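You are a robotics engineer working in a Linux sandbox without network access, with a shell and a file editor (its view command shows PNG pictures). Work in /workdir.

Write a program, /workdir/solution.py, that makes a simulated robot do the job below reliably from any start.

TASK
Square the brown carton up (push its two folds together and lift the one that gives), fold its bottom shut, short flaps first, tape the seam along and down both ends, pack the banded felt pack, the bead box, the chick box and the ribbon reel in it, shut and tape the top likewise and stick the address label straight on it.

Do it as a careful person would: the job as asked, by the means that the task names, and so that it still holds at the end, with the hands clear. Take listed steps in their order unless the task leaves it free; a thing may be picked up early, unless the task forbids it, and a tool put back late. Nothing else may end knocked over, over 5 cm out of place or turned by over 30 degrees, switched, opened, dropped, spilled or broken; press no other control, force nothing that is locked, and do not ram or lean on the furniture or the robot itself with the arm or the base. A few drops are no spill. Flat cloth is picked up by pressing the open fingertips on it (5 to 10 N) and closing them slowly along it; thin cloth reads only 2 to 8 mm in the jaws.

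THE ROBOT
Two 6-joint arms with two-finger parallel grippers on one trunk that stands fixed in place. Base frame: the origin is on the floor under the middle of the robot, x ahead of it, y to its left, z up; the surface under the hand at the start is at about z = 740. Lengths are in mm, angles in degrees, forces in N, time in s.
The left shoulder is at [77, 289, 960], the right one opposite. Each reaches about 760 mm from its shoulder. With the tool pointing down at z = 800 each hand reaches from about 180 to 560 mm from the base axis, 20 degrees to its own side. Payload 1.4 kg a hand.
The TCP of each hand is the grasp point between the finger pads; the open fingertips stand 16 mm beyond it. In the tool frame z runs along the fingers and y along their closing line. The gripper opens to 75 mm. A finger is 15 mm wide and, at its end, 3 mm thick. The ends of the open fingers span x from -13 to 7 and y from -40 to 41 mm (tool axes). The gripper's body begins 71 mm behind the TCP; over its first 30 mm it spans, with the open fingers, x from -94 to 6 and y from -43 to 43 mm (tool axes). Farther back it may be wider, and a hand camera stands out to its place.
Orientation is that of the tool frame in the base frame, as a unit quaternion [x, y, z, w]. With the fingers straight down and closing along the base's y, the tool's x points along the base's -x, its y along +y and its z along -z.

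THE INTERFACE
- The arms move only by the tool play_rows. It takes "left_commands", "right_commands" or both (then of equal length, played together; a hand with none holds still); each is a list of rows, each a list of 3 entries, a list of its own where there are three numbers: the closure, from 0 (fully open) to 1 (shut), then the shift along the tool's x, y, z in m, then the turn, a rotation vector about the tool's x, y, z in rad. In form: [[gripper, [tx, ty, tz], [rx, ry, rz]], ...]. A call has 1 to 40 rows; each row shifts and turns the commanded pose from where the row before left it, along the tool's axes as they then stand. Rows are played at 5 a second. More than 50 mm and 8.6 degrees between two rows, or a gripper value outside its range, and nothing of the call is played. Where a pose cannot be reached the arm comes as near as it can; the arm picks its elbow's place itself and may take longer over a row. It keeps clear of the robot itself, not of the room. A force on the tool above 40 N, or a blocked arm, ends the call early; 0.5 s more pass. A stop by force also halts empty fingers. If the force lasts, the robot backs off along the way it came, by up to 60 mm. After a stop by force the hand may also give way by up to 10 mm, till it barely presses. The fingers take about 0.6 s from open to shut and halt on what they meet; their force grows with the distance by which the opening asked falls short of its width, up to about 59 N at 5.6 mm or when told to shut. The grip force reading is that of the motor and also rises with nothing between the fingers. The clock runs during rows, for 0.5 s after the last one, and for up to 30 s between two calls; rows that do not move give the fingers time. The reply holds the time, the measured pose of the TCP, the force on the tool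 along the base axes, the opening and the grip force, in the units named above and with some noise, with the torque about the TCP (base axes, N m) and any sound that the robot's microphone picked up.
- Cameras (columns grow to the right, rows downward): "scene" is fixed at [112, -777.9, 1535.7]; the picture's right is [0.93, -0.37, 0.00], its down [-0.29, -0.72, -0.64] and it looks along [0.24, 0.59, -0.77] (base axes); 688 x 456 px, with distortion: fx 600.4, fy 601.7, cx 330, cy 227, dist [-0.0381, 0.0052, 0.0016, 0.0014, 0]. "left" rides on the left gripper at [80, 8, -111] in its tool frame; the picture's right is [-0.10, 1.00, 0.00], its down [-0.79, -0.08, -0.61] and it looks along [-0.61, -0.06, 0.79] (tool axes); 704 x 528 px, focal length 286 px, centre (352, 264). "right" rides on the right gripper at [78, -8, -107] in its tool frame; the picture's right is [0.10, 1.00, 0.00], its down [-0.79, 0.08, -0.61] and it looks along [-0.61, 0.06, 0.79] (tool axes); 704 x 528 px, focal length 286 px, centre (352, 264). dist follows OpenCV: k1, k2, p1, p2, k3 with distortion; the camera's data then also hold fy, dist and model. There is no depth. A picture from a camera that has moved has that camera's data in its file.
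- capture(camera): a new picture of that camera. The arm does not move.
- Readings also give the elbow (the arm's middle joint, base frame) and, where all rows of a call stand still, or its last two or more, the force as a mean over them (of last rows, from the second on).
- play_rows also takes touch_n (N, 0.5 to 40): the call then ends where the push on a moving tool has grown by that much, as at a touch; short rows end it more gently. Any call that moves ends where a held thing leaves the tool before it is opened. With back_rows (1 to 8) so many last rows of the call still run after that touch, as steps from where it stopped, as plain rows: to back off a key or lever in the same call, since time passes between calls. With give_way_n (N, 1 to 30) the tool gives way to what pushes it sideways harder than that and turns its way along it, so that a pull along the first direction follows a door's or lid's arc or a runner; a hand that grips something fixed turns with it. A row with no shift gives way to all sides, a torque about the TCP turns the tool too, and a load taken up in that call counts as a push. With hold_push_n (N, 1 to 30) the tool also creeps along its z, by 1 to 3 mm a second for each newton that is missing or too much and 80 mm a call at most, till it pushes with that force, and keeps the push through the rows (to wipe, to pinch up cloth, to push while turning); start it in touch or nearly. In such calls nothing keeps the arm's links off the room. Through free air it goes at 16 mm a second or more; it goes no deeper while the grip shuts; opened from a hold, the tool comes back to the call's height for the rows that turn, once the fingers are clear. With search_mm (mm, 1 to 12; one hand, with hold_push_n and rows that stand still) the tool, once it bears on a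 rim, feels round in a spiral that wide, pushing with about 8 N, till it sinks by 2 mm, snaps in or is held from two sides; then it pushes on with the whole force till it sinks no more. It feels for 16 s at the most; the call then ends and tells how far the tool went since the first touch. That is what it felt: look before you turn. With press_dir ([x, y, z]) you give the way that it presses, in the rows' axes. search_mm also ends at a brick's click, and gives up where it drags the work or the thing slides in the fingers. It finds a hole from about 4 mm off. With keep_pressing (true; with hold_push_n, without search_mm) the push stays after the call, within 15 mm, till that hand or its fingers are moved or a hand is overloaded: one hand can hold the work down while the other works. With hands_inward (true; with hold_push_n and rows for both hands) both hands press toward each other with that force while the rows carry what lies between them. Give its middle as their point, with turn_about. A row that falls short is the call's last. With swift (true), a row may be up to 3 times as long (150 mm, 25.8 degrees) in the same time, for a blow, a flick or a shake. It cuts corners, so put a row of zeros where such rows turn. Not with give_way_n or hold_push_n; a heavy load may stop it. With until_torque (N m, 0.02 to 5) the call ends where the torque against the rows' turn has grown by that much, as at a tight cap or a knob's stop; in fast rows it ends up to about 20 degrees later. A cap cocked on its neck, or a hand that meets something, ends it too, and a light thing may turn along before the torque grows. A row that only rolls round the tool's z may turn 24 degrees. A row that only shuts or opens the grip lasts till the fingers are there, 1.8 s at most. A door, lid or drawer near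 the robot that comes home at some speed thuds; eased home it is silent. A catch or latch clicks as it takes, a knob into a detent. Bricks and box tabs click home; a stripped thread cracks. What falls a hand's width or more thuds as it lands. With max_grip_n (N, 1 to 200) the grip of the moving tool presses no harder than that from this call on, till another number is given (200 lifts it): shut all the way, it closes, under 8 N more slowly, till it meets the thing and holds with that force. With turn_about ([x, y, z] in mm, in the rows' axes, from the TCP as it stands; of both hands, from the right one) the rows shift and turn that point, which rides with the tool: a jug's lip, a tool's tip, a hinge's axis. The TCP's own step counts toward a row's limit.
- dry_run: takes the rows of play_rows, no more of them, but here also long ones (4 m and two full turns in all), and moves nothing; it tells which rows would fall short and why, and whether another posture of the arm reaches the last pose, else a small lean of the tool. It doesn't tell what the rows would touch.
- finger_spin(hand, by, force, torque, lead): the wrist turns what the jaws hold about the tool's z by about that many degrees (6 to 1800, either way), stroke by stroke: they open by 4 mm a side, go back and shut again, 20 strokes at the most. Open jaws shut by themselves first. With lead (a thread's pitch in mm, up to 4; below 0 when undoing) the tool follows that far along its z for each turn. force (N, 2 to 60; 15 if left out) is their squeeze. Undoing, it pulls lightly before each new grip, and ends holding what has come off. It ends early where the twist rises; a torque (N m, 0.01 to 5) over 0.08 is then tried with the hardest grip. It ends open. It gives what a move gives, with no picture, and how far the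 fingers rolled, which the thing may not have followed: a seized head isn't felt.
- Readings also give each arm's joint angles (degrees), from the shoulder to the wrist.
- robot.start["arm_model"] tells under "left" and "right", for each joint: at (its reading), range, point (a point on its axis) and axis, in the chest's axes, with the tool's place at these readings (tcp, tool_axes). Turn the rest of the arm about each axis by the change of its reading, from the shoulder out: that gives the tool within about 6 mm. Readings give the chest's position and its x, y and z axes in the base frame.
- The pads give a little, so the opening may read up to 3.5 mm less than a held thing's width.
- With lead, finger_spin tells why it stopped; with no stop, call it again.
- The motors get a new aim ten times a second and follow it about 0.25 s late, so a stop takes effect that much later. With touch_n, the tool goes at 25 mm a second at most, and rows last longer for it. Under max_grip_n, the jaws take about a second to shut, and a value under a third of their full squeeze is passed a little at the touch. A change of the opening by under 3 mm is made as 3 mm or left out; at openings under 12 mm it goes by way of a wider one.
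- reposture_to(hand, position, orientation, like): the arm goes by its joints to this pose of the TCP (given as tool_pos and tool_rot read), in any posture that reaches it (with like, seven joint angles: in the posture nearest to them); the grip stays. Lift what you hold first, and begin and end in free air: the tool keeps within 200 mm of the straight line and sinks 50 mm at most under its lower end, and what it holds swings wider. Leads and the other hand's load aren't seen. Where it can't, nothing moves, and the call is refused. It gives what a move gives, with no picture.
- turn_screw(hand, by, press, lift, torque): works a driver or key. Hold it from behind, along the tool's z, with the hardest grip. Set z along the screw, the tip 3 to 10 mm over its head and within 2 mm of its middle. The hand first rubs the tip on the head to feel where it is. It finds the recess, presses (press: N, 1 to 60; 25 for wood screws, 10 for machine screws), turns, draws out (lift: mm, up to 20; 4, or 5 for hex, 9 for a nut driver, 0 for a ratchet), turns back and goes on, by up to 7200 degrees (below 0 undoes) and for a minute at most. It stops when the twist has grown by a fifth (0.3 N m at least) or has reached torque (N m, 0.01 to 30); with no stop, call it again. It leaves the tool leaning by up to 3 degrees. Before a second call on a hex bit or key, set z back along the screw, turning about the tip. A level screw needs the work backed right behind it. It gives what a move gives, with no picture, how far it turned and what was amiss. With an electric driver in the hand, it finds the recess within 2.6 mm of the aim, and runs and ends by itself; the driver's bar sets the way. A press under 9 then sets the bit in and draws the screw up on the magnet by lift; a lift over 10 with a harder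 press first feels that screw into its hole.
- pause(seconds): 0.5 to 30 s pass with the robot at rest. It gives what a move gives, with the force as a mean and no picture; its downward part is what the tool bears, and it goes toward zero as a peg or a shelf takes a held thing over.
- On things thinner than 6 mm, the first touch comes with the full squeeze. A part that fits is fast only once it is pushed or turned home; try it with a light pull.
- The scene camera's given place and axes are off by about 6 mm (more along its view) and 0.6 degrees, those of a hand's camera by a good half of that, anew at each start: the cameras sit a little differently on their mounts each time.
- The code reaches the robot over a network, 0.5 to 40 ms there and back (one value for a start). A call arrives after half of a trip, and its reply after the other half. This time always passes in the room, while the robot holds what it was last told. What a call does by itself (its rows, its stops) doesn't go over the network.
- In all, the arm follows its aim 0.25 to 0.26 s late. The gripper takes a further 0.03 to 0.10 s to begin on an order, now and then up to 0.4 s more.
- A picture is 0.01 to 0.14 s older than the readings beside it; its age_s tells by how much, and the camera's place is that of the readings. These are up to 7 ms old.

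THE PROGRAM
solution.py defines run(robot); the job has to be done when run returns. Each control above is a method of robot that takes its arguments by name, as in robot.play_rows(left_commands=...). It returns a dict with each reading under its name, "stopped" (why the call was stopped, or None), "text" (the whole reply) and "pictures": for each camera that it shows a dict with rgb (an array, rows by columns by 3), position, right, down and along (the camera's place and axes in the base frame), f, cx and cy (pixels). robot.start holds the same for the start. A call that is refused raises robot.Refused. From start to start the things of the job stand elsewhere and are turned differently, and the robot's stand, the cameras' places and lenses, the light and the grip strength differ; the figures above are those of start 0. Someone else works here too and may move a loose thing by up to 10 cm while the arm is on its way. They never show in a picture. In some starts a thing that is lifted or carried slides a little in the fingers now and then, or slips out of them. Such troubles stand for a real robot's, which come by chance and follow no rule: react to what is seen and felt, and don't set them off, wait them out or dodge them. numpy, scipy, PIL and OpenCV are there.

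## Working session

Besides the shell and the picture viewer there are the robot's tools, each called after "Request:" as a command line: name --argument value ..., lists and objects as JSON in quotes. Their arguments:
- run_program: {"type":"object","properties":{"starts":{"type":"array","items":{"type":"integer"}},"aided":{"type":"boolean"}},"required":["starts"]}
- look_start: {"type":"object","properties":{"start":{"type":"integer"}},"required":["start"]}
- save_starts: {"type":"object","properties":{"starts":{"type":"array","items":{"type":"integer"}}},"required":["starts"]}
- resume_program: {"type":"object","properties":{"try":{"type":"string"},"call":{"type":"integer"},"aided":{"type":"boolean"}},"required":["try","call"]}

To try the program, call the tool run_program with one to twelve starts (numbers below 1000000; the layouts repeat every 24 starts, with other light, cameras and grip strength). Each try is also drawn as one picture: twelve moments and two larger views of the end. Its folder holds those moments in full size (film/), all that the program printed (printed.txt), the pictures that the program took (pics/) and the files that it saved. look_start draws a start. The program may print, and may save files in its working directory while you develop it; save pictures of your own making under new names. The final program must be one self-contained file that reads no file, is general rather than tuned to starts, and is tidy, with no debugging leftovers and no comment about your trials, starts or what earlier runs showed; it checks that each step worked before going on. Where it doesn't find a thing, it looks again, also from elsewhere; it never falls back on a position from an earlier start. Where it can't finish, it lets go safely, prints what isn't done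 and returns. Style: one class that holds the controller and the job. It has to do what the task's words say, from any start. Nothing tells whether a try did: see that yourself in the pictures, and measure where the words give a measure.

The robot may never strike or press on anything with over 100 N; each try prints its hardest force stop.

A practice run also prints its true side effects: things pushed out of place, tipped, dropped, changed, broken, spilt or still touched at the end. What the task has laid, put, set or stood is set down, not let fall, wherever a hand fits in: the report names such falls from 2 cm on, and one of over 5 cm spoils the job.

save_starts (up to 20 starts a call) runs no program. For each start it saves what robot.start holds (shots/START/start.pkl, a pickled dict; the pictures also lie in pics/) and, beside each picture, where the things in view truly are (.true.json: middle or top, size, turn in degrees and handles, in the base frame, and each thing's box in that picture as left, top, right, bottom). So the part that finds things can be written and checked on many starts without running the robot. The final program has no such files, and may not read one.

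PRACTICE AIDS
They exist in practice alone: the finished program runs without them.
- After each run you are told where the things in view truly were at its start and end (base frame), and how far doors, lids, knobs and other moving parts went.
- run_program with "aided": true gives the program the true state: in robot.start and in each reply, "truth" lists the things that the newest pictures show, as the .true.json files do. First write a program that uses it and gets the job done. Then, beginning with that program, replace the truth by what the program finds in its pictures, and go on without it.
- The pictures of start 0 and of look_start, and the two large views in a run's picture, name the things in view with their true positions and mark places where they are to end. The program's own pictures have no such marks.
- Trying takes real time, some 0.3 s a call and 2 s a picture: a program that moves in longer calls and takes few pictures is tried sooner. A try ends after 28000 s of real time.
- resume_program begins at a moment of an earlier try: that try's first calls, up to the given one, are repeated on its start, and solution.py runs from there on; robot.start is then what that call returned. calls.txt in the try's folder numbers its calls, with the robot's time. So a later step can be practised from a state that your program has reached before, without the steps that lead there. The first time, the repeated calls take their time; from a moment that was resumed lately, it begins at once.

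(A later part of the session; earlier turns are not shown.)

```bash
cd /workdir && cat src/30_control.py
```

```text
class Packer:
    """The controller of both arms, and the job."""

    def __init__(self, robot):
        self.robot = robot
        self.reading = robot.start
        self.random = np.random.default_rng(0)
        self.calibration = {hand: np.zeros(15) for hand in SIDE}
        self.error = dict(self.calibration)
        self.white, self.own, self.places = {}, dict.fromkeys(SIDE, False), {}
        self.box = self.bends = self.corner = self.work = self.gun_home = self.gun_in_hand = self.gun_sight = self.way_back = None
        self.last_seen, self.lost, self.attempt, self.cramped, self.leaning = (None, None), [], 0, False, False
        self.aim = {hand: self.angles(hand) for hand in SIDE}
        self.sag = {hand: np.zeros(6) for hand in SIDE}
        self.opening = {hand: STROKE for hand in SIDE}
        self.held = dict.fromkeys(SIDE)
        self.load = dict.fromkeys(SIDE, NO_LOAD)
        self.blocks = {"table": (vec(500, 0, TABLE - 100), np.eye(3), vec(900, 1200, 100)),
                       "beam": BEAM, "mast": (vec(-20, 0, 1200), np.eye(3), vec(45, 45, 340))}

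    # ------------------------------------------------------------------ kinematics

    def angles(self, hand):
        """The arm's joint angles as they read now."""
        axes = Rotation.from_quat(self.reading[hand + "_tool_rot"]).as_matrix()
        fine = inverse(hand, np.array(self.reading[hand + "_tool_pos"], float), axes)
        coarse = np.delete(np.array(self.reading[hand + "_joint angles"], float), 2)
        return fine if np.abs(fine - coarse).max() < 1 else coarse

    def pose(self, hand, q=None, point=(0, 0, 0)):
        """Where a point of the tool truly is, and the tool's axes, at these joint readings or now."""
        q = self.angles(hand) if q is None else q
        position, axes = forward(hand, q + offsets(q, self.error[hand]))[:2]
        return position + self.error[hand][6:9] + apply(axes, point), axes

    def solve(self, hand, place, axes, point=(0, 0, 0)):
        """Joint readings that bring a point of the tool to a place."""
        position = place - apply(axes, point) - self.error[hand][6:9]
        q = inverse(hand, position, np.broadcast_to(axes, position.shape + (3,)))
        return q - offsets(q - self.error[hand][:6], self.error[hand])

    def jacobian(self, hand, q, point):
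        """The point's motion (m) for a radian of each joint, one joint a row."""
        position, axes, (shoulder, elbow, wrist, neck), link = forward(hand, q + offsets(q, self.error[hand]))
        place, side, across = position + apply(axes, point), SIDE[hand], link[..., 1]
        joints = ((-side * Z, vec(60, 300 * side, 0)), (across, shoulder), (across, elbow), (across, wrist),
                  (-side * link[..., 0], neck), (-side * axes[..., 2], neck))
        return np.stack([np.cross(axis, place - origin) for axis, origin in joints], -2) / 1000

    def loaded(self, hand, q, force, point):
        """The aim at which the soft arm stands at q while the point pushes with the force."""
        return q + np.degrees(apply(self.jacobian(hand, q, point), force) / STIFFNESS)

    def push(self, hand, point):
        """The force with which a point of the tool pushes, from how far the joints have given way."""
        q = self.angles(hand)
        weight = 1 / vec(6, 6, 6, 1, 1, 1)
        torque = STIFFNESS * np.radians(self.aim[hand] - self.sag[hand] - q)
        return np.linalg.lstsq(weight[:, None] * self.jacobian(hand, q, point), weight * torque, rcond=None)[0]

    # ------------------------------------------------------------------ planning

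    def balls(self, hand, q, opening=None):
        """Centres and radii of the balls that fill the hand, its load and the arm."""
        position, axes, (shoulder, elbow, wrist, neck), link = forward(hand, q + offsets(q, self.error[hand]))
        local = np.vstack([hand_balls(self.opening[hand] if opening is None else opening), self.load[hand]])
        arm = [neck + link @ vec(-63, 0, 0), neck + link @ vec(-55, 0, -45), wrist]
        arm += [wrist + (elbow - wrist) * share for share in (0.2, 0.4, 0.6, 0.8, 1)]
        arm += [elbow + (shoulder - elbow) * share for share in (0.25, 0.5)]
        centres = np.concatenate([position[..., None, :] + local[:, :3] @ np.swapaxes(axes, -1, -2),
                                  np.stack(arm, -2)], -2)
        return centres + self.error[hand][6:9], np.r_[local[:, 3], 36, 32, 42, [38] * 5, 40, 40]

    def clearance(self, hand, q, blocks, opening=None, touching=False):
        """The least gap to the blocks and to the robot; if the fingertips touch, the load may, and less counts as much near them.

        The robot keeps its hands off its beam as if they were open.
        """
        centres, radii = self.balls(hand, q, opening)
        gaps = block_gaps(centres, blocks) - radii
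        if touching:
            behind = 16 - hand_balls(0)[:, 2]
            fingers = gaps[..., :len(behind)]
            fingers[...] = np.where(behind < 5, 25, fingers * np.maximum(50 / behind, 1))
            gaps[..., len(behind):-10] = 25
        elbow, middle = centres[..., -3:-2, :], centres[..., -1:, :]
        upper_arm = elbow + (middle - elbow) * vec(0.8, 1.2, 1.6, 2, 2)[:, None] - times((0, 0, 0, 0, 55), Z)
        tips = self.pose(hand, q[..., None, :], OPEN_TIPS)[0]
        other_shoulder = vec(60, -300 * SIDE[hand], 0) + times((905, 960, 1015), Z)
        return np.min([gaps.min(-1), block_gaps(tips, [BEAM]).min(-1) - 5,
                       ball_gaps((centres[..., :-8, :], radii[:-8]), (upper_arm, np.full(5, 55))),
                       ball_gaps((centres, radii), (other_shoulder, np.full(3, 85)))], 0)

    def arms_gap(self, hand, q, other_q, opening=None, other_opening=None):
        return ball_gaps(self.balls(hand, q, opening), self.balls(OTHER[hand], other_q, other_opening))

    def surroundings(self, *without):
        return [block for name, block in self.blocks.items() if not name.startswith(without)]

    def within_reach(self, *without):
        """The surroundings for a hand that has to go as far out as it can; what stands at the back leans away from it."""
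        centre, axes, half = self.blocks["back"]
        return self.surroundings("back", *without) + [(centre + 70 * X, axes, half)]

    def forget(self, *names):
        self.blocks = {name: block for name, block in self.blocks.items() if not name.startswith(names)}

    def plan(self, hand, knots, point, opening, beside=None, rigid=False, touching=False):
        """The best way through knots, each of which offers many poses for a point of the tool.

        A knot is a dict of place, axes, blocks and, if need be, force and dislike. A rigid way takes the same one
        of the poses at every knot. The other arm stands at beside, or goes through it knot by knot.
        """
        found = []
        for knot in knots:
            q = self.solve(hand, knot["place"], knot["axes"], point).reshape(-1, 6)
            room = np.minimum(margin(q), margin(self.loaded(hand, q, knot.get("force", 0 * Z), point)))
            found.append((q, np.where(room > 1.5, np.maximum(14 - room, 0) ** 2 / 25 + knot.get("dislike", 0), np.inf)))
        able = np.isfinite(sum(cost for _, cost in found)) if rigid else True
        total, trail = None, []
        for number, (knot, (q, cost)) in enumerate(zip(knots, found)):
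            index = np.flatnonzero(able & np.isfinite(cost))
            gap = self.clearance(hand, q[index], knot["blocks"], opening, touching)
            index, cost = index[gap > 0], (cost[index] + np.maximum(22 - gap, 0) ** 3 / 700)[gap > 0]
            if beside is not None:
                other = beside["q"][number] if isinstance(beside, dict) else beside
                gap = self.arms_gap(hand, q[index], other, opening, beside["opening"] if isinstance(beside, dict) else None)
                index, cost = index[gap > ARMS_APART], (cost + np.maximum(55 - gap, 0) ** 2 / 150)[gap > ARMS_APART]
            if not len(index):
                return None
            before = np.zeros(len(index), int)
            if total is not None:
                last, last_q = trail[-1][:2]
                a, b = q[index], last_q
                step = ((a * a).sum(1)[:, None] + (b * b).sum(1) - 2 * a @ b.T) / 300
                step = np.where(index[:, None] == last, step, np.inf if rigid else step + step ** 2 / 8 + 0.3) + total
                before, cost = step.argmin(1), cost + step.min(1)
            total = cost
            trail.append((index, q[index], before))
            if rigid:
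                able = np.isin(np.arange(len(q)), index)
        choice, indices, way = total.argmin(), [], []
        for index, q, before in trail[::-1]:
            indices, way, choice = [index[choice]] + indices, [q[choice]] + way, before[choice]
        force = np.array([knot.get("force", 0 * Z) for knot in knots])
        return dict(q=np.array(way), aims=self.loaded(hand, np.array(way), force, point), index=indices[0],
                    cost=total.min(), opening=opening)

    def plan_one(self, hand, what, knots, point, opening, **manner):
        way = self.plan(hand, knots, point, opening, self.angles(OTHER[hand]), **manner)
        if way is None:
            raise NoWay(f"the {hand} hand finds no way to {what}")
        return way

    def plan_both(self, what, tasks):
        """Ways for both hands that keep clear of each other; a task holds the arguments of plan."""
        pairs = []
        for hand in SIDE:
            first = self.plan(hand, **tasks[hand])
            second = first and self.plan(OTHER[hand], beside=first, **tasks[OTHER[hand]])
            if second:
                pairs.append({hand: first, OTHER[hand]: second})
        if not pairs:
            raise NoWay(f"the hands find no way to {what}")
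        return min(pairs, key=lambda pair: sum(way["cost"] for way in pair.values()))

    def route(self, hand, goal, other_q, blocks, opening):
        """Knots of a way through free air from where the arm is to the goal, or None."""

        def gaps(q):
            return np.minimum(self.clearance(hand, q, blocks, opening), self.arms_gap(hand, q, other_q, opening) - ARMS_APART + 15)

        def way_out(q):
            position, axes = self.pose(hand, q)
            ends = self.solve(hand, position + 55 * np.vstack([-axes[:, 2], Z, unit(self.random.normal(size=(60, 3)))]), axes)
            room = np.minimum(gaps(q + (ends - q) * vec(0.15, 0.3, 0.5, 1)[:, None, None]), 40).sum(0)
            return ends[np.argmax(np.where(margin(ends) > min(3, margin(q)), room, -np.inf))] if gaps(q) < 28 else q

        def rate(vias):
            knots = np.concatenate([np.broadcast_to(first, (len(vias), 1, 6)), vias, np.broadcast_to(last, (len(vias), 1, 6))], 1)
            legs = np.diff(knots, axis=1)
            gap = gaps(knots[:, :-1, None] + legs[:, :, None] * np.linspace(0, 1, 10, endpoint=False)[:, None])
            length = np.linalg.norm(legs * vec(2, 2, 1.5, 1, 1, 0.7), axis=-1)
            crowding = (np.maximum(35 - gap, 0) ** 2).mean(2) * (length + 3) / 150
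            return (length + crowding).sum(1) + 30 * np.maximum(least + 8 - gap.min((1, 2)), 0)

        start = self.angles(hand)
        if gaps(blend([start, goal], np.linspace(0, 1, 60))).min() > min(28, gaps(np.array([start, goal])).min() - 1):
            return np.array([goal])
        first, last = way_out(start), way_out(goal)
        least = min(10, gaps(np.array([first, last])).min() - 8)
        for attempt in range(6):
            vias = blend([first, last], vec(0.25, 0.5, 0.75))
            for spread in (22 + 8 * attempt, 20, 14, 14, 9, 9, 6, 6, 4):
                noise = self.random.normal(size=(32, 3, 6)) * 0.6 + self.random.normal(size=(32, 1, 6)) * 0.8
                noise *= self.random.random((32, 3, 1)) * (self.random.random((32, 1, 6)) < 0.7)
                trials = np.clip(np.vstack([[vias], vias + spread * noise]), LOWEST + 5, HIGHEST - 5)
                vias = trials[rate(trials).argmin()]
            knots = np.vstack([first, vias, last])
            if gaps(blend(knots, np.linspace(0, 4, 150))).min() > least:
                return np.vstack([knots, goal])
        return None

    # ------------------------------------------------------------------ moving

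    def call(self, name, **arguments):
        try:
            reply = getattr(self.robot, name)(**arguments)
        except self.robot.Refused as refusal:
            if name == "play_rows":
                self.call("pause", seconds=0.5)
                self.set_commands()
            raise Trouble(f"a call was refused ({refusal})") from refusal
        self.reading = {**self.reading, "heard": None, **reply}
        return reply

    def play(self, ways, openings=None, mm=10.0, deg=3.0, **manner):
        """Take the arms' aims through knots, knot by knot together; tells whether they got through."""
        for hand in ways:
            self.opening[hand] = (openings or {}).get(hand, self.opening[hand])
        knots = {hand: np.vstack([self.aim[hand], way]) for hand, way in ways.items()}
        count = max(len(way) for way in knots.values()) - 1
        fine = np.linspace(0, count, 24 * count + 1)
        effort = np.full(len(fine) - 1, 1e-4)
        for hand, way in knots.items():
            q = blend(way, fine * (len(way) - 1) / count)
            position, axes = forward(hand, q)[:2]
            effort = np.max([effort, np.linalg.norm(np.diff(position, axis=0), axis=1) / mm,
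                             angle_between(axes[1:], axes[:-1]) / deg, np.abs(np.diff(q, axis=0)).max(1) / 10], 0)
        effort = np.r_[0, np.cumsum(effort)]
        steps = np.interp(np.linspace(0, effort[-1], int(np.ceil(effort[-1])) + 1), effort, fine)
        first = 0
        while first < len(steps) - 1:
            commands, ends = {}, {}
            for hand, way in knots.items():
                q = np.vstack([self.aim[hand], blend(way, steps[first + 1:first + 41] * (len(way) - 1) / count)])
                commands[hand + "_commands"], ends[hand] = self.rows(hand, q), q[-1]
            reading = self.call("play_rows", **commands, **manner)
            if not reading["stopped"] and not any("out of reach" in key for key in reading):
                self.aim.update(ends)
                first += 40
                continue
            self.set_commands()
            slip = re.search(r"row (\d+) \((\w+) hand\): the held thing left", reading["stopped"] or "")
            if not slip or self.held.get(slip.group(2)):
                if slip:
                    name = self.lose(slip.group(2))
                    self.lost += [name] * (name in self.places)
                    raise Trouble(f"the {name} has slipped out of the fingers")
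                return False
            first += int(slip.group(1)) - 1
        return True

    def rest(self, hand, q):
        """The aims at which an arm stands at these joint angles without pushing."""
        if self.held[hand] and self.held[hand][0] == "gun":
            point, held = self.gun_in_hand
            return within_ranges(self.loaded(hand, q, GUN_WEIGHT * Z, point + held @ GUN_MASS))
        return within_ranges(q + self.sag[hand])

    def set_commands(self):
        """Rows count from the commanded pose, which isn't known after a stop: command both arms to stay where they are."""
        self.aim = {hand: self.angles(hand) for hand in SIDE}
        for hand in SIDE:
            aim = self.rest(hand, self.angles(hand))
            position, axes = forward(hand, aim)[:2]
            with suppress(Trouble):
                reading = self.call("reposture_to", hand=hand, position=position.tolist(), like=np.insert(aim, 2, 0).tolist(),
                                    orientation=Rotation.from_matrix(axes).as_quat().tolist())
                self.aim[hand] = self.angles(hand) if reading["stopped"] else aim

    def rows(self, hand, q):
        """Rows of play_rows that lead through these joint angles."""
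        position, axes = forward(hand, q)[:2]
        back = np.swapaxes(axes[:-1], 1, 2)
        shifts = apply(back, np.diff(position, axis=0)) / 1000
        turns = Rotation.from_matrix(back @ axes[1:]).as_rotvec()
        closure = float(1 - self.opening[hand] / STROKE)
        return [[closure, s.tolist(), t.tolist()] for s, t in zip(shifts, turns)]

    def hold(self, hand, name, grip=None, load=NO_LOAD):
        """Note what a hand has taken; the grip is the thing's pose in the tool's frame, the load its balls."""
        self.held[hand], self.load[hand] = (name, grip), load
        self.forget(name)

    def lose(self, hand):
        """Note that a hand is empty again and tell what it held, which counts as being where it was till it has been seen."""
        name, _ = self.held[hand] or (None, None)
        self.held[hand], self.load[hand] = None, NO_LOAD
        if name in self.places:
            self.note(name, self.places[name])
        return name

    def let_go(self, hand, opening):
        self.lose(hand)
        self.jaws(hand, opening, max_grip_n=200)

    def jaws(self, hand, opening, **manner):
        """Open or shut the jaws and tell how wide they stand."""
        self.opening[hand] = opening
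        row = [float(1 - opening / STROKE), [0, 0, 0], [0, 0, 0]]
        return self.call("play_rows", **{hand + "_commands": [row] * 2}, **manner)[hand + "_grip_width"]

    def travel(self, goals, openings=None, blocks=None, mm=40.0, deg=7.5):
        """Take one arm or both through free air to new joint angles."""
        blocks = blocks or self.surroundings()
        openings = {hand: (openings or {}).get(hand, self.opening[hand]) for hand in goals}
        widest = {hand: max(openings[hand], self.opening[hand]) for hand in goals}
        for order in (list(goals), list(goals)[::-1])[:len(goals)]:
            places, ways = {hand: self.angles(hand) for hand in SIDE}, {}
            for hand in order:
                ways[hand] = self.route(hand, goals[hand], places[OTHER[hand]], blocks, widest[hand])
                places[hand] = goals[hand]
            if all(way is not None for way in ways.values()):
                break
        else:
            raise NoWay("there is no free way for the arms")
        moves = [{hand: way} for hand, way in ways.items()]
        if len(ways) == 2:
            both = [blend(np.vstack([self.aim[hand], ways[hand]]), np.linspace(0, len(ways[hand]), 40)) for hand in SIDE]
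            if self.arms_gap("left", *both, widest["left"], widest["right"]).min() > ARMS_APART:
                moves = [ways]
        for move in moves:
            if not self.play(move, openings, mm, deg):
                raise Trouble("an arm was stopped on its way")

    def lift_off(self, hand, shift):
        position, axes = self.pose(hand)
        self.play({hand: self.solve(hand, position + np.array([10 * Z, shift]), axes) + self.sag[hand]}, mm=15)

    def draw_back(self, hand):
        """Ease an arm and take it out of what it was at: back along its fingers, then up."""
        position, axes = self.pose(hand)
        way = self.solve(hand, position + np.vstack([0 * Z, 25 * (Z - axes[:, 2]) + times(range(0, 200, 25), Z)]), axes)
        clear = self.clearance(hand, way, self.surroundings()) > 25
        last = np.argmax(np.r_[clear[:-1] | (margin(way[1:]) < 2), True])
        self.play({hand: self.rest(hand, way[:last + 1])}, mm=15)

    def park(self, *hands):
        goals = {hand: PARKED for hand in hands if np.abs(self.aim[hand] - PARKED).max() > 2}
        if goals:
            self.travel(goals)

    def arrive(self, ways, blocks=None):
        """Travel to the first knots of planned ways and learn how far the arms sag there."""
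        self.travel({hand: way["q"][0] + self.sag[hand] for hand, way in ways.items()},
                    {hand: way["opening"] for hand, way in ways.items()}, blocks)
        for hand in ways:
            self.sag[hand] += 0.7 * (self.aim[hand] - self.angles(hand) - self.sag[hand])

    def best_hand(self, planner):
        """The cheaper of the two hands' ways."""
        ways = {hand: planner(hand) for hand in SIDE}
        hand = min(SIDE, key=lambda hand: ways[hand]["cost"] if ways[hand] else np.inf)
        return {hand: ways[hand]}

    def begin(self, name, planner):
        ways = planner()
        if not all(ways.values()):
            raise NoWay(f"the hands find no way to the {name}")
        self.park(*[hand for hand in SIDE if hand not in ways and not self.held[hand]])
        self.arrive(ways)
        return ways

    def approach(self, name, planner):
        """Go to the start of ways to a thing and look at it from there; tells the ways for where it is then."""
        ways = self.begin(name, planner)
        for _ in range(4):
            before = self.corners(name)
            if not self.glance(name, ways):
                if "carton" in name:
                    raise Trouble("the carton isn't where it was")
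                self.locate(name)
            elif name == "carton":
                return ways
            ways = self.begin(name, planner)
            if np.linalg.norm(self.corners(name) - before, axis=1).max() < 15:
                return ways
        raise Trouble(f"the {name} doesn't stay put")

    def settle(self, hand, q, mm=12.0, deg=4.0):
        """Go to joint angles and make up once for how far the arm falls short of them."""
        for _ in range(2):
            self.play({hand: [q + self.sag[hand]]}, mm=mm, deg=deg)
            self.sag[hand] = self.sag[hand] + 0.8 * (q - self.angles(hand))

    def follow(self, ways, knots, mm=8.0, deg=3.0, trim=None, opening=None):
        """Go through some knots of planned ways, with their forces."""
        aims = {hand: within_ranges(way["aims"][list(knots)] + self.sag[hand] + (trim or {}).get(hand, 0)) for hand, way in ways.items()}
        if not self.play(aims, None if opening is None else dict.fromkeys(ways, opening), mm, deg):
            raise Trouble("an arm was stopped at its work")

    def track(self, ways, knots, trim=None, gain=0.8, most=14.0, within=np.inf, **manner):
        """Follow planned ways knot by knot, making up for forces that differ from the planned ones.

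        A knot is tried up to three times, till the fingertips have come within some distance of it.
        """
        trim = trim or {hand: np.zeros(6) for hand in ways}
        for number in knots:
            for _ in range(3):
                self.follow(ways, [number], trim=trim, **manner)
                for hand, way in ways.items():
                    if np.linalg.norm(self.push(hand, TIP)) < most:
                        trim[hand] = trim[hand] + gain * (way["q"][number] - self.angles(hand))
                if all(np.linalg.norm(self.pose(hand, point=TIP)[0] - self.pose(hand, way["q"][number], TIP)[0]) < within
                       for hand, way in ways.items()):
                    break
        return trim
```

```bash
cd /workdir && for r in 126_start90 132_start42 142_start210 142_start234 143_start210; do echo "== $r"; ls runs/$r | head; tail -5 runs/$r/printed.txt | cut -c1-250; tail -1 runs/$r/calls.txt | cut -c1-200; done; grep -n "most = min(lean" v144.py; export OMP_NUM_THREADS=1; time python3 /tmp/p1.py
```

```text
== 126_start90
calls.txt
film
film.png
log.txt
pics
printed.txt
solution.py
state
v003.pkl
v005.pkl
629 1132.1 s play_rows
== 132_start42
calls.txt
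film
film.png
i.png
i0.pkl
i0.png
i1.pkl
i1.png
i2.pkl
i2.png
707 1334.5 s play_rows
== 142_start210
calls.txt
film
film.png
log.txt
pics
printed.txt
solution.py
state
v003.pkl
v005.pkl
205 341.5 s play_rows
== 142_start234
calls.txt
film
film.png
log.txt
pics
printed.txt
solution.py
state
v003.pkl
v005.pkl
224 436.0 s capture
== 143_start210
calls.txt
film
film.png
log.txt
pics
printed.txt
solution.py
state
142 268.8 s capture
2123:        most = min(lean, 20 if half[2] > 16 else 10)  # more roll would lift one finger over the thing
0 []
1 ['chick box [642 31 136] 37']
2 []
3 []
4 []
5 ['chick box [652 -23 117] 34']
6 []
7 []
8 []
9 []
10 []
11 []
12 []
13 []
14 ['felt pack [540 22 95] 36']
15 []
16 []
17 []
18 ['bead box [215 247 272] 999']
19 []
20 []
21 []
22 []
23 []
real	0m11.439s
user	0m10.818s
sys	0m0.604s
```

```bash
cd /workdir && grep -iE "bead" runs/132_start42/log.txt runs/126_start90/log.txt | cut -c1-220 | head -30; cat > /tmp/p2.py <<'E'
import sys; sys.path.insert(0,'/workdir')
from x3 import *
g=Blind(18); g.say=lambda *a:0; g.blocks.pop('things',0); g.survey([]); g.blocks["back"] = vec(g.places["feeder"][0] + 300, -100, 885), np.eye(3), vec(200, 500, 145)
print({n:f0(p) for n,p in g.places.items()}, BEAM)
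name='bead box'
def opts(g,hand,place,rolls,lean=MOST_LEAN,att=0):
    centre, axes, half = bulk(name, place)[name]
    res=[]
    for r in rolls:
      for a in (-1,0,1):
        tilt, roll, spin, aside = combinations(np.arange(-lean, lean + 1, 4), (r,), spins(half),(a,))
        tool = axes @ turn(Z, spin) @ DOWN @ turn(Y, tilt) @ turn(X, roll)
        tip = TIP + times(np.where(half[0] > half[1], 9, 2), X)
        depth = np.minimum(13 + np.abs(roll) / 2 + np.abs(tilt) / 10, 2 * half[2] - 5 - np.abs(roll) / 2 - 10 * np.abs(sin(tilt)))
        pl = centre + times(half[2] - depth, Z) + times(aside * (half[0] - 17), axes[:, 0])
        blocks = g.surroundings(name) + [(BEAM[0] + min(12 + 4 * att, 20) * X, *BEAM[1:])]
        knots = [dict(place=pl + times(height, unit(Z - tool[:, :, 2])), axes=tool, blocks=blocks,
                      dislike=np.abs(tilt) / 6 + np.abs(roll) / 3 + 6 * np.abs(aside)) for height in (80, 40, 0)]
        w=g.plan(hand, knots, tip, min(2 * half[1] + 22, STROKE), PARKED, rigid=True, touching=True)
        if w: i=w['index']; res.append('roll %d aside %d tilt %d spin %d depth %.1f cost %.1f'%(r,a,tilt[i],spin[i],depth[i],w['cost']))
    return res
for pl in (g.places[name], vec(220,243,93), vec(210,250,93), vec(225,240,88)):
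  for att in (0,2):
    print(pl,att,*opts(g,'left',pl,range(-20,21,5),att=att),sep='\n   ')
E
export OMP_NUM_THREADS=1; python3 /tmp/p2.py
```

```text
runs/132_start42/log.txt: 38  58.2 survey flat 0.98 [371 -205 -84]; gun 0.97 [527 -569 24]; felt 0.97 [354 57 94]; bead 0.94 [213 245 93]; chick 0.97 [257 50 45]; ribbon 0.92 [305 204 10]; feeder 0.83 [538 94 -104];
runs/132_start42/log.txt:319 631.0 felt [-3 33 20] 180; bead [-297 467 14] 105; chick [-163 350 17] 10; ribbon [-200 446 12] 128;
runs/132_start42/log.txt:322 636.7    fit bead box 1 x1 0.96 [213 244 93] d [0 -1 -1]
runs/132_start42/log.txt:328 641.6    fit bead box 1 x1 0.96 [216 243 93] d [3 -1 0]
runs/132_start42/log.txt:328 641.6 stays bead box True [-0.5 1.7 0.8]
runs/132_start42/log.txt:Trouble while trying to pack the bead box: the fingers missed the bead box.
runs/132_start42/log.txt:342 662.2 inside bead box False
runs/132_start42/log.txt:342 662.2 felt [-3 33 20] 180; bead [-300 468 14] 104; chick [-162 350 17] 10(old); ribbon [-199 446 12] 128;
runs/132_start42/log.txt:344 667.5    fit bead box 1 x1 0.93 [211 244 92] d [-2 0 -0]
runs/132_start42/log.txt:350 672.5    fit bead box 1 x1 0.78 [208 244 93] d [-3 0 0]
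runs/132_start42/log.txt:350 672.5 stays bead box True [-0.3 0.6 0.7]
runs/132_start42/log.txt:360 687.1    fit bead box 1 x1 0.96 [400 -39 -25] d [0 1 -5]
runs/132_start42/log.txt:366 692.1    fit bead box 1 x1 0.97 [401 -37 -26] d [1 2 -1]
runs/132_start42/log.txt:366 692.1 stays bead box True [1.8 -0.3 1.3]
runs/132_start42/log.txt:380 712.6 inside bead box True
runs/132_start42/log.txt:380 712.6 felt [-3 34 20] 180; bead [-1 41 47] -0; chick [-162 350 17] 10(old); ribbon [-199 446 12] 128;
runs/132_start42/log.txt:380 712.6 == step 11 pack the bead box cpu 3
runs/132_start42/log.txt:402 741.1 felt [-3 34 20] 180; bead [-1 41 47] -0; chick [-3 -42 25] -1; ribbon [-199 446 12] 128;
runs/132_start42/log.txt:442 796.3 felt [-3 34 20] 180; bead [-1 41 47] -0; chick [-3 -42 25] -1; ribbon [6 -33 54] 136;
runs/126_start90/log.txt: 38  55.9 survey flat 0.97 [370 -204 -84]; gun 0.98 [525 -573 24]; feeder 0.80 [538 92 -104]; ribbon 0.90 [306 204 10]; felt 0.98 [354 57 93]; bead 0.75 [213 245 93]; chick 0.96 [256 50 44];
runs/126_start90/log.txt:310 579.3 felt [-2 30 20] 179; bead [-287 466 14] 104; chick [-208 282 17] 55; ribbon [-190 443 12] 127;
runs/126_start90/log.txt:313 584.8    fit bead box 1 x1 0.95 [213 245 92] d [1 -0 -0]
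runs/126_start90/log.txt:319 589.5    fit bead box 1 x1 -0.03 [213 245 92] d [0 0 0]
runs/126_start90/log.txt:319 589.5 stays bead box False [0.3 0.0 1.7]
runs/126_start90/log.txt:Trouble while trying to pack the bead box: the bead box isn't between the fingers.
runs/126_start90/log.txt:331 606.4 inside bead box False
runs/126_start90/log.txt:331 606.4 felt [-2 30 20] 179; bead [-308 393 14] 101; chick [-208 283 17] 55; ribbon [-189 443 12] 127;
runs/126_start90/log.txt:333 611.6    fit bead box 1 x1 0.02 [213 242 93] d [-0 -3 1]
runs/126_start90/log.txt:333 611.6    fit bead box 1 x1 -0.09 [213 245 92] d [0 0 0]
runs/126_start90/log.txt:336 615.4    fit bead box 2 x1 0.00 [222 219 92] d [9 -26 -1]
{'flat carton': '[373 -201 -84]', 'gun': '[529 -567 25]', 'feeder': '[540 96 -104]', 'ribbon reel': '[307 205 3]', 'felt pack': '[357 59 93]', 'bead box': '[215 247 272]', 'chick box': '[259 52 45]'} (array([ 50.,   0., 820.]), array([[1., 0., 0.],
       [0., 1., 0.],
       [0., 0., 1.]]), array([115., 495.,  55.]))
[215.07146964 247.12656562 272.47865311]
   0
   roll -20 aside -1 tilt 0 spin 0 depth 13.0 cost 58.0
   roll -20 aside 0 tilt 0 spin 0 depth 13.0 cost 37.8
   roll -20 aside 1 tilt 0 spin 0 depth 13.0 cost 53.8
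   roll 15 aside 1 tilt 16 spin 180 depth 12.7 cost 63.5
   roll 20 aside -1 tilt 0 spin 180 depth 13.0 cost 47.7
   roll 20 aside 0 tilt 0 spin 180 depth 13.0 cost 28.4
   roll 20 aside 1 tilt 0 spin 180 depth 13.0 cost 45.3
[215.07146964 247.12656562 272.47865311]
   2
[220. 243.  93.]
   0
   roll -20 aside -1 tilt 0 spin 180 depth 13.0 cost 45.7
   roll -20 aside 0 tilt 0 spin 180 depth 13.0 cost 29.1
   roll -20 aside 1 tilt 0 spin 180 depth 13.0 cost 48.7
   roll -15 aside -1 tilt -12 spin 180 depth 13.4 cost 66.1
   roll 15 aside -1 tilt 0 spin 0 depth 15.5 cost 44.5
   roll 15 aside 0 tilt 0 spin 0 depth 15.5 cost 28.5
   roll 15 aside 1 tilt 0 spin 0 depth 15.5 cost 48.8
   roll 20 aside -1 tilt 0 spin 0 depth 13.0 cost 41.5
   roll 20 aside 0 tilt 0 spin 0 depth 13.0 cost 23.6
   roll 20 aside 1 tilt 0 spin 0 depth 13.0 cost 41.9
[220. 243.  93.]
   2
   roll 20 aside -1 tilt 0 spin 0 depth 13.0 cost 49.9
   roll 20 aside 0 tilt 0 spin 0 depth 13.0 cost 33.9
   roll 20 aside 1 tilt 0 spin 0 depth 13.0 cost 55.9
[210. 250.  93.]
   0
   roll 20 aside -1 tilt 0 spin 0 depth 13.0 cost 57.0
[210. 250.  93.]
   2
[225. 240.  88.]
   0
   roll -20 aside -1 tilt 0 spin 180 depth 13.0 cost 42.9
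   roll -20 aside 0 tilt 0 spin 180 depth 13.0 cost 21.5
   roll -20 aside 1 tilt 0 spin 180 depth 13.0 cost 39.4
   roll -15 aside -1 tilt 0 spin 180 depth 15.5 cost 39.6
   roll -15 aside 0 tilt 0 spin 180 depth 15.5 cost 20.9
   roll -15 aside 1 tilt 0 spin 180 depth 15.5 cost 38.2
   roll -10 aside -1 tilt 0 spin 180 depth 18.0 cost 52.1
   roll -10 aside 0 tilt 0 spin 180 depth 18.0 cost 32.0
   roll -10 aside 1 tilt 0 spin 180 depth 18.0 cost 48.0
   roll 10 aside 0 tilt -40 spin 0 depth 11.6 cost 57.9
   roll 10 aside 1 tilt -32 spin 0 depth 12.7 cost 66.5
   roll 15 aside -1 tilt 0 spin 0 depth 15.5 cost 45.4
   roll 15 aside 0 tilt 0 spin 0 depth 15.5 cost 26.2
   roll 15 aside 1 tilt 0 spin 0 depth 15.5 cost 43.1
   roll 20 aside -1 tilt 0 spin 0 depth 13.0 cost 42.3
   roll 20 aside 0 tilt 0 spin 0 depth 13.0 cost 24.8
   roll 20 aside 1 tilt -4 spin 0 depth 12.3 cost 42.8
[225. 240.  88.]
   2
   roll -20 aside -1 tilt 0 spin 180 depth 13.0 cost 44.9
   roll -20 aside 0 tilt 0 spin 180 depth 13.0 cost 26.1
   roll -20 aside 1 tilt 0 spin 180 depth 13.0 cost 43.4
   roll -15 aside -1 tilt 8 spin 180 depth 14.1 cost 60.4
   roll -15 aside 0 tilt 0 spin 180 depth 15.5 cost 37.5
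   roll -15 aside 1 tilt 0 spin 180 depth 15.5 cost 53.5
   roll 20 aside -1 tilt 0 spin 0 depth 13.0 cost 50.7
   roll 20 aside 0 tilt 0 spin 0 depth 13.0 cost 31.5
   roll 20 aside 1 tilt 0 spin 0 depth 13.0 cost 48.4
```

```bash
cd /workdir && grep -n "cramped" src/*.py && cat ed.py && python3 - <<'E'
from ed import *
sub(80,"most = min(lean, 20 if half[2] > 16 else 10)  # more roll would lift one finger over the thing",
       "most = min(lean, 20 if half[2] > 16 or self.cramped else 10)  # much roll lifts one finger nearly over a low thing")
sub(80,"""            shifts = [length * heading(deg) for length in (60, 100, 140, 180) for deg in (180, 150, 210, 120, 240, 90, 270, 30, 330)]
""","""            shifts = [length * heading(deg) for length in (60, 100, 140, 180, 45, 30)
                      for deg in (180, 150, 210, 120, 240, 90, 270, 60, 300, 30, 330, 0)]
""")
E
cat src/*.py > /tmp/new_solution.py; cat > /tmp/p3.py <<'E'
import sys; sys.path.insert(0,'/workdir')
from x3 import *
g=Blind(18); g.say=lambda *a:0; g.blocks.pop('things',0); g.survey([]); g.blocks["back"] = vec(g.places["feeder"][0] + 300, -100, 885), np.eye(3), vec(200, 500, 145)
print(g.corner)
name='bead box'
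class Done(Exception): pass
def approach(n,planner):
    W=planner()
    for h,w in W.items():
        if w: 
            print(h,'cost %.1f'%w['cost'],[f0(p) for p in g.pose(h,w['q'],TIP)[0][[2,4]]],'z',f2(g.pose(h,w['q'])[1][2][:,2]),f2(g.pose(h,w['q'])[1][4][:,2]),'y',f2(g.pose(h,w['q'])[1][2][:,1]))
        else: print(h,None)
    raise Done
g.approach=approach
for pl in (g.places[name], vec(220,243,93), vec(210,250,93), vec(213,245,93),vec(205,240,90),vec(200,100,90),vec(205,-300,80)):
    for att in (0,2):
        g.attempt=att; g.note(name,pl); print(f0(pl),att,{h:round(w['cost']) for h,w in g.pickers(name,pl).items()},end=' ')
        t=time.time()
        try: g.draw_clear(name,lambda p:g.pickers(name,p))
        except Done: pass
        except Trouble as e: print(e)
E
export OMP_NUM_THREADS=1; sed -n 1,30p dev.py | grep -n -i "solution\|src" ; time python3 /tmp/p3.py
```

```text
src/30_control.py:13:        self.last_seen, self.lost, self.attempt, self.cramped, self.leaning = (None, None), [], 0, False, False
src/50_turn.py:57:        if self.cramped:
src/50_turn.py:187:            if max(far, askew) > (0.4 if self.cramped else 1):
src/85_label.py:97:                if self.cramped:
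src/90_job.py:50:            self.attempt, self.cramped, last = attempt, isinstance(last, NoWay), None
def sub(f,*pairs):
    f='/workdir/src/'+[n for n in sorted(__import__('os').listdir('/workdir/src')) if n.startswith(str(f))][0] if isinstance(f,int) else f
    s=open(f).read()
    for a,b in zip(pairs[::2],pairs[1::2]):
        assert a in s,(f,a); s=s.replace(a,b)
    open(f,'w').write(s)
def cut(f,a,b,new):
    f='/workdir/src/'+[n for n in sorted(__import__('os').listdir('/workdir/src')) if n.startswith(str(f))][0] if isinstance(f,int) else f
    s=open(f).read(); i=s.index(a); j=s.index(b,i+1) if b else len(s); open(f,'w').write(s[:i]+new+s[j:])
3:exec(compile(''.join(open(f).read() for f in sorted(glob.glob('/workdir/src/*.py'))),'/workdir/core.py','exec'))
4:open('/workdir/core.py','w').write(''.join(open(f).read() for f in sorted(glob.glob('/workdir/src/*.py'))))
[144. 332.]
[215 247 272] 0 {} right cost 2.1 ['[215 247 771]', '[237 208 771]'] z [-0.16 0.41 -0.90] [-0.16 0.41 -0.90] y [0.46 0.84 0.30]
[215 247 272] 2 {} right cost 2.1 ['[215 247 771]', '[237 208 771]'] z [-0.16 0.41 -0.90] [-0.16 0.41 -0.90] y [0.46 0.84 0.30]
[220 243 93] 0 {} left cost 2.1 ['[220 243 771]', '[242 282 771]'] z [-0.43 0.10 -0.90] [-0.43 0.10 -0.90] y [0.25 0.97 -0.01]
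[220 243 93] 2 {} left cost 2.1 ['[220 243 771]', '[242 282 771]'] z [-0.43 0.10 -0.90] [-0.43 0.10 -0.90] y [0.25 0.97 -0.01]
[210 250 93] 0 {} left cost 2.4 ['[210 250 771]', '[240 198 771]'] z [-0.43 0.10 -0.90] [-0.43 0.10 -0.90] y [0.25 0.97 -0.01]
[210 250 93] 2 {} left cost 2.4 ['[210 250 771]', '[240 198 771]'] z [-0.43 0.10 -0.90] [-0.43 0.10 -0.90] y [0.25 0.97 -0.01]
[213 245 93] 0 {} left cost 2.4 ['[213 245 771]', '[243 193 771]'] z [-0.43 0.10 -0.90] [-0.43 0.10 -0.90] y [0.25 0.97 -0.01]
[213 245 93] 2 {} left cost 2.4 ['[213 245 771]', '[243 193 771]'] z [-0.43 0.10 -0.90] [-0.43 0.10 -0.90] y [0.25 0.97 -0.01]
[205 240 90] 0 {} left cost 2.4 ['[205 240 771]', '[235 188 771]'] z [-0.43 0.10 -0.90] [-0.43 0.10 -0.90] y [0.25 0.97 -0.01]
[205 240 90] 2 {} the bead box lies out of reach
[200 100 90] 0 {} the bead box lies out of reach
[200 100 90] 2 {} the bead box lies out of reach
[205 -300 80] 0 {} the bead box lies out of reach
[205 -300 80] 2 {} the bead box lies out of reach
real	0m7.253s
user	0m6.697s
sys	0m0.537s
```

```bash
cd /workdir && tail -45 runs/145_start258/calls.txt; ls runs/145_start258/pics | tail -30
```

```text
340 627.4 s capture
341 627.4 s capture
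342 636.4 s play_rows
343 636.4 s capture
344 636.4 s capture
345 641.9 s play_rows
346 645.5 s play_rows
347 645.6 s capture
348 646.4 s play_rows
349 647.1 s play_rows
350 647.9 s play_rows
351 648.6 s reposture_to
352 649.3 s reposture_to
353 653.0 s play_rows
354 653.1 s capture
355 653.1 s capture
356 660.4 s play_rows
357 660.5 s capture
358 660.5 s capture
359 664.4 s play_rows
360 668.0 s play_rows
361 668.0 s capture
362 668.9 s play_rows
363 669.7 s play_rows
364 670.4 s play_rows
365 671.1 s reposture_to
366 671.8 s reposture_to
367 675.6 s play_rows
368 675.6 s capture
369 675.6 s capture
370 681.9 s play_rows
371 682.6 s reposture_to
372 683.3 s reposture_to
373 687.5 s play_rows
374 687.5 s capture
375 687.5 s capture
376 690.0 s play_rows
377 690.7 s play_rows
378 691.4 s play_rows
379 692.1 s reposture_to
380 692.9 s reposture_to
381 696.8 s play_rows
382 696.8 s capture
383 696.8 s capture
384 700.8 s play_rows
383_left.json
383_left.png
386_left.json
386_left.png
387_right.json
387_right.png
390_right.json
390_right.png
397_right.json
397_right.png
398_left.json
398_left.png
400_left.json
400_left.png
401_right.json
401_right.png
404_right.json
404_right.png
412_right.json
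412_right.png
413_left.json
413_left.png
418_left.json
418_left.png
419_right.json
419_right.png
426_left.json
426_left.png
427_right.json
427_right.png
```

```bash
cd /workdir && export OMP_NUM_THREADS=1; (python3 /tmp/m1.py 18 & python3 /tmp/m1.py 1; wait); cat src/*.py > solution.py; cp solution.py v146.py; diff v145.py v146.py
```

```text
Trouble while trying to pack the bead box: the hands find no way to the bead box.
1 OK W [ 445. -100.] flat[446 -100 -90] felt[400 -40 5] bead[400 -40 5] chick[400 -40 -20] ribbon[400 -40 -20] t 814 cpu 55
18 OK W [ 445. -100.] flat[373 -201 -84] felt[455 250 0] flat[350 -140 -90] felt[400 -40 30] bead[215 247 272] bead[215 247 272] bead[215 247 272] ribbon[400 -40 -20] t 830 cpu 63
2129c2129
<         most = min(lean, 20 if half[2] > 16 else 10)  # more roll would lift one finger over the thing
---
>         most = min(lean, 20 if half[2] > 16 or self.cramped else 10)  # much roll lifts one finger nearly over a low thing
2193c2193,2194
<             shifts = [length * heading(deg) for length in (60, 100, 140, 180) for deg in (180, 150, 210, 120, 240, 90, 270, 30, 330)]
---
>             shifts = [length * heading(deg) for length in (60, 100, 140, 180, 45, 30)
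>                       for deg in (180, 150, 210, 120, 240, 90, 270, 60, 300, 30, 330, 0)]
```

Request:
run_program --starts '[282,306]'

```text
start 282: the program ran to its end; ended at 1059 s after 570 calls; force stops 0; side effects: none; picture: runs/146_start282/film.png
truly, at the start (base frame, mm): brown carton middle [377.0, -207.0, 742.0], turned -84.0 degrees; banded felt pack middle [361.0, 54.0, 753.0], turned -86.0 degrees; brown carton inside top [335.0, -211.0, 818.0], turned -84.0 degrees; bead box middle [220.0, 243.0, 754.0], turned 93.0 degrees; chick box middle [263.0, 48.0, 757.0], turned 44.0 degrees; ribbon reel middle [311.0, 202.0, 752.0], turned 116.0 degrees; address label middle [516.0, 98.0, 815.0], turned -104.0 degrees; brown carton left bottom flap middle [291.0, -180.0, 748.0], turned to 0.0 degrees (shut 90.0, open 0.0); brown carton left wall middle [373.0, -172.0, 748.0], turned to 2.0 degrees (shut 90.0, open 0.0); brown carton front bottom flap middle [291.0, -215.0, 742.0], turned to 0.0 degrees (shut 90.0, open 0.0); label feeder middle [541.0, 91.0, 777.0], turned -104.0 degrees; brown carton left top flap middle [455.0, -164.0, 748.0], turned to 0.0 degrees (shut 90.0, open 0.0); brown carton front top flap middle [463.0, -198.0, 742.0], turned to 0.0 degrees (shut 90.0, open 0.0); brown carton back bottom flap middle [305.0, -365.0, 751.0], turned to 0.0 degrees (shut 90.0, open 0.0); brown carton back wall middle [391.0, -356.0, 751.0], turned to 178.0 degrees (shut 90.0, open 0.0); brown carton back top flap middle [477.0, -348.0, 751.0], turned to 0.0 degrees (shut 90.0, open 0.0)
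truly, at the end (base frame, mm): brown carton middle [383.0, -169.0, 790.0], turned 141.0 degrees; address label middle [414.0, -132.0, 840.0], turned -130.0 degrees; brown carton front top flap middle [407.0, -140.0, 838.0], turned to 90.3 degrees (shut 90.0, open 0.0); red tape gun middle [379.0, -594.0, 769.0], turned 22.0 degrees; brown carton left top flap middle [488.0, -156.0, 834.0], turned to 90.1 degrees (shut 90.0, open 0.0); brown carton left wall middle [518.0, -180.0, 790.0], turned to 89.6 degrees (shut 90.0, open 0.0); brown carton back top flap middle [455.0, -79.0, 838.0], turned to 90.2 degrees (shut 90.0, open 0.0); brown carton right top flap middle [374.0, -63.0, 833.0], turned to 91.5 degrees (shut 90.0, open 0.0); leaflet middle [701.0, -276.0, 873.0], turned -98.0 degrees; brown carton right wall middle [344.0, -39.0, 790.0], turned to 89.6 degrees (shut 90.0, open 0.0); brown carton back wall middle [479.0, -49.0, 790.0], turned to 90.4 degrees (shut 90.0, open 0.0)
truly, parts that move: brown carton left bottom flap turns from 90 (shut) to 0 (open) degrees: 0 at the start, 0 to 148.6 on the way, 89.7 at the end; brown carton left wall turns from 90 (shut) to 0 (open) degrees: 2 at the start, 2 to 135 on the way, 89.6 at the end; brown carton front bottom flap turns from 90 (shut) to 0 (open) degrees: 0 at the start, -2.3 to 90.3 on the way, 90 at the end; brown carton left top flap turns from 90 (shut) to 0 (open) degrees: 0 at the start, -13.6 to 147.6 on the way, 90.1 at the end; brown carton front top flap turns from 90 (shut) to 0 (open) degrees: 0 at the start, 0 to 90.4 on the way, 90.3 at the end; brown carton back bottom flap turns from 90 (shut) to 0 (open) degrees: 0 at the start, -18.2 to 90.3 on the way, 90 at the end; brown carton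 back wall turns from 90 (shut) to 0 (open) degrees: 178 at the start, 45 to 178 on the way, 90.4 at the end; brown carton back top flap turns from 90 (shut) to 0 (open) degrees: 0 at the start, 0 to 90.4 on the way, 90.2 at the end
The carton is packed, taped and labelled.

start 306: the program ran to its end; ended at 1115 s after 605 calls; force stops 0; side effects: none; picture: runs/146_start306/film.png
truly, at the start (base frame, mm): brown carton middle [377.0, -207.0, 742.0], turned -84.0 degrees; banded felt pack middle [361.0, 54.0, 753.0], turned -86.0 degrees; brown carton inside top [335.0, -211.0, 818.0], turned -84.0 degrees; bead box middle [220.0, 243.0, 754.0], turned 93.0 degrees; chick box middle [263.0, 48.0, 757.0], turned 44.0 degrees; ribbon reel middle [311.0, 202.0, 752.0], turned 116.0 degrees; address label middle [516.0, 98.0, 815.0], turned -104.0 degrees; brown carton left wall middle [373.0, -172.0, 748.0], turned to 2.0 degrees (shut 90.0, open 0.0); brown carton left bottom flap middle [291.0, -180.0, 748.0], turned to 0.0 degrees (shut 90.0, open 0.0); brown carton front bottom flap middle [291.0, -216.0, 742.0], turned to 0.0 degrees (shut 90.0, open 0.0); brown carton left top flap middle [455.0, -164.0, 748.0], turned to 0.0 degrees (shut 90.0, open 0.0); brown carton front top flap middle [462.0, -199.0, 742.0], turned to 0.0 degrees (shut 90.0, open 0.0); brown carton back wall middle [391.0, -356.0, 751.0], turned to 178.0 degrees (shut 90.0, open 0.0); brown carton back bottom flap middle [305.0, -365.0, 751.0], turned to 0.0 degrees (shut 90.0, open 0.0); brown carton back top flap middle [477.0, -348.0, 751.0], turned to 0.0 degrees (shut 90.0, open 0.0); label feeder middle [541.0, 91.0, 777.0], turned -104.0 degrees
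truly, at the end (base frame, mm): brown carton middle [384.0, -169.0, 790.0], turned 140.0 degrees; address label middle [412.0, -131.0, 840.0], turned -130.0 degrees; brown carton front top flap middle [408.0, -139.0, 838.0], turned to 90.2 degrees (shut 90.0, open 0.0); red tape gun middle [381.0, -592.0, 769.0], turned 23.0 degrees; brown carton left top flap middle [489.0, -156.0, 834.0], turned to 89.9 degrees (shut 90.0, open 0.0); brown carton left wall middle [518.0, -180.0, 790.0], turned to 89.3 degrees (shut 90.0, open 0.0); brown carton back top flap middle [456.0, -79.0, 838.0], turned to 90.1 degrees (shut 90.0, open 0.0); brown carton right top flap middle [376.0, -62.0, 834.0], turned to 90.1 degrees (shut 90.0, open 0.0); leaflet middle [701.0, -276.0, 873.0], turned -98.0 degrees; brown carton right wall middle [346.0, -38.0, 790.0], turned to 89.3 degrees (shut 90.0, open 0.0); brown carton back wall middle [480.0, -49.0, 790.0], turned to 90.7 degrees (shut 90.0, open 0.0)
truly, parts that move: brown carton left wall turns from 90 (shut) to 0 (open) degrees: 2 at the start, 2 to 135 on the way, 89.3 at the end; brown carton left bottom flap turns from 90 (shut) to 0 (open) degrees: 0 at the start, 0 to 149 on the way, 89.7 at the end; brown carton front bottom flap turns from 90 (shut) to 0 (open) degrees: 0 at the start, -1.6 to 90.3 on the way, 90 at the end; brown carton left top flap turns from 90 (shut) to 0 (open) degrees: 0 at the start, -13.9 to 145.3 on the way, 89.9 at the end; brown carton front top flap turns from 90 (shut) to 0 (open) degrees: 0 at the start, 0 to 90.3 on the way, 90.2 at the end; brown carton back wall turns from 90 (shut) to 0 (open) degrees: 178 at the start, 45 to 178 on the way, 90.7 at the end; brown carton back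 bottom flap turns from 90 (shut) to 0 (open) degrees: 0 at the start, -18.3 to 90.3 on the way, 90 at the end; brown carton back top flap turns from 90 (shut) to 0 (open) degrees: 0 at the start, -0.9 to 90.3 on the way, 90.1 at the end
Trouble while trying to pack the bead box: the bead box isn't between the fingers.
The carton is packed, taped and labelled.
```

```bash
cd /workdir; python3 /tmp/ends.py 146 282 306; tail -2 runs/146_start306/calls.txt; uptime
```

```text
604 1111.5 s capture
605 1114.7 s play_rows
 15:32:44 up 22:00,  0 users,  load average: 0.13, 0.06, 0.09
```

View /workdir/v/o.png

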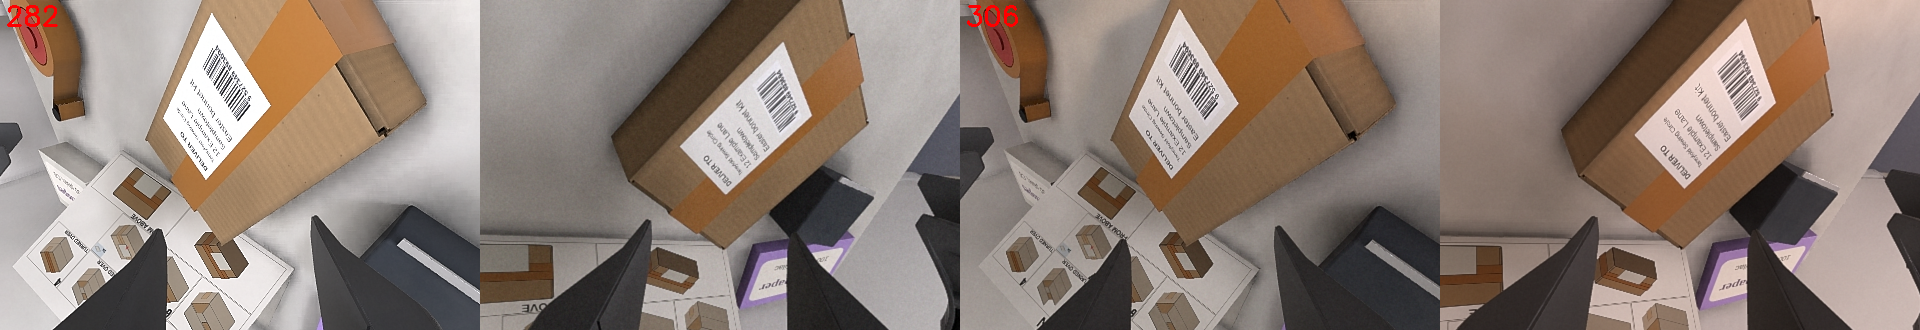

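```bash
cd /workdir && grep -n "print(\|open(\|truth\|pickle\|imwrite\|^import\|^from\|^class " solution.py; grep -n -i "#.*\(trial\|try \|tries\|start [0-9]\|layout\|earlier\)" solution.py; python3 -m pyflakes solution.py 2>/dev/null | head; awk '{ if (length>m) m=length } END {print m}' solution.py; ls runs/146_start282/pics | grep right.png | tr '\n' ' '; ls runs/146_start306/pics | grep right.png | tr '\n' ' '
```

```text
5:import re
6:from contextlib import suppress
7:from functools import partial
8:from itertools import chain
10:import cv2
11:import numpy as np
12:from scipy.spatial.transform import Rotation
46:class Trouble(Exception):
50:class NoWay(Trouble):
54:class Stuck(Exception):
498:def footprint(block):
554:class View:
655:class Packer:
1095:            gaps = block_gaps(grid, [footprint(block) for block in model["shape"]((0, 0, deg))])
1341:        covered = block_gaps(MAP, [footprint(block) for name, place in places.items() for block in bulk(name, place).values()]) < 0
1404:        others = [footprint(block) for block in self.surroundings("table", name)]
2183:        others = [footprint(block) for block in self.surroundings("table", "back", name)]
2401:            print(f"The label sits {abs(place[2]):.0f} degrees askew.")
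2457:                print(f"Trouble while trying to {what}: {trouble}.")
2499:            print("The carton is packed, taped and labelled.")
2501:            print(f"Giving up: {trouble!r}. Not done: {'; '.join(step[0] for step in steps)}.")
152
000_right.png 003_right.png 006_right.png 008_right.png 011_right.png 013_right.png 016_right.png 018_right.png 021_right.png 024_right.png 076_right.png 082_right.png 089_right.png 112_right.png 128_right.png 131_right.png 146_right.png 149_right.png 164_right.png 168_right.png 189_right.png 192_right.png 197_right.png 199_right.png 201_right.png 212_right.png 265_right.png 271_right.png 277_right.png 280_right.png 289_right.png 310_right.png 316_right.png 320_right.png 331_right.png 352_right.png 358_right.png 362_right.png 373_right.png 375_right.png 381_right.png 385_right.png 396_right.png 417_right.png 423_right.png 427_right.png 437_right.png 439_right.png 449_right.png 452_right.png 465_right.png 469_right.png 483_right.png 486_right.png 507_right.png 510_right.png 514_right.png 516_right.png 518_right.png 528_right.png 577_right.png 580_right.png 589_right.png 612_right.png 622_right.png 000_right.png 003_right.png 006_right.png 008_right.png 011_right.png 013_right.png 016_right.png 018_right.png 021_right.png 024_right.png 075_right.png 081_right.png 088_right.png 111_right.png 127_right.png 130_right.png 145_right.png 148_right.png 163_right.png 167_right.png 185_right.png 188_right.png 193_right.png 195_right.png 197_right.png 208_right.png 261_right.png 267_right.png 273_right.png 276_right.png 285_right.png 306_right.png 312_right.png 316_right.png 327_right.png 348_right.png 354_right.png 363_right.png 367_right.png 370_right.png 372_right.png 378_right.png 388_right.png 395_right.png 399_right.png 409_right.png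 411_right.png 417_right.png 422_right.png 432_right.png 453_right.png 459_right.png 463_right.png 473_right.png 475_right.png 485_right.png 488_right.png 501_right.png 505_right.png 518_right.png 522_right.png 540_right.png 544_right.png 548_right.png 550_right.png 552_right.png 562_right.png 611_right.png 614_right.png 622_right.png 645_right.png 656_right.png 
```

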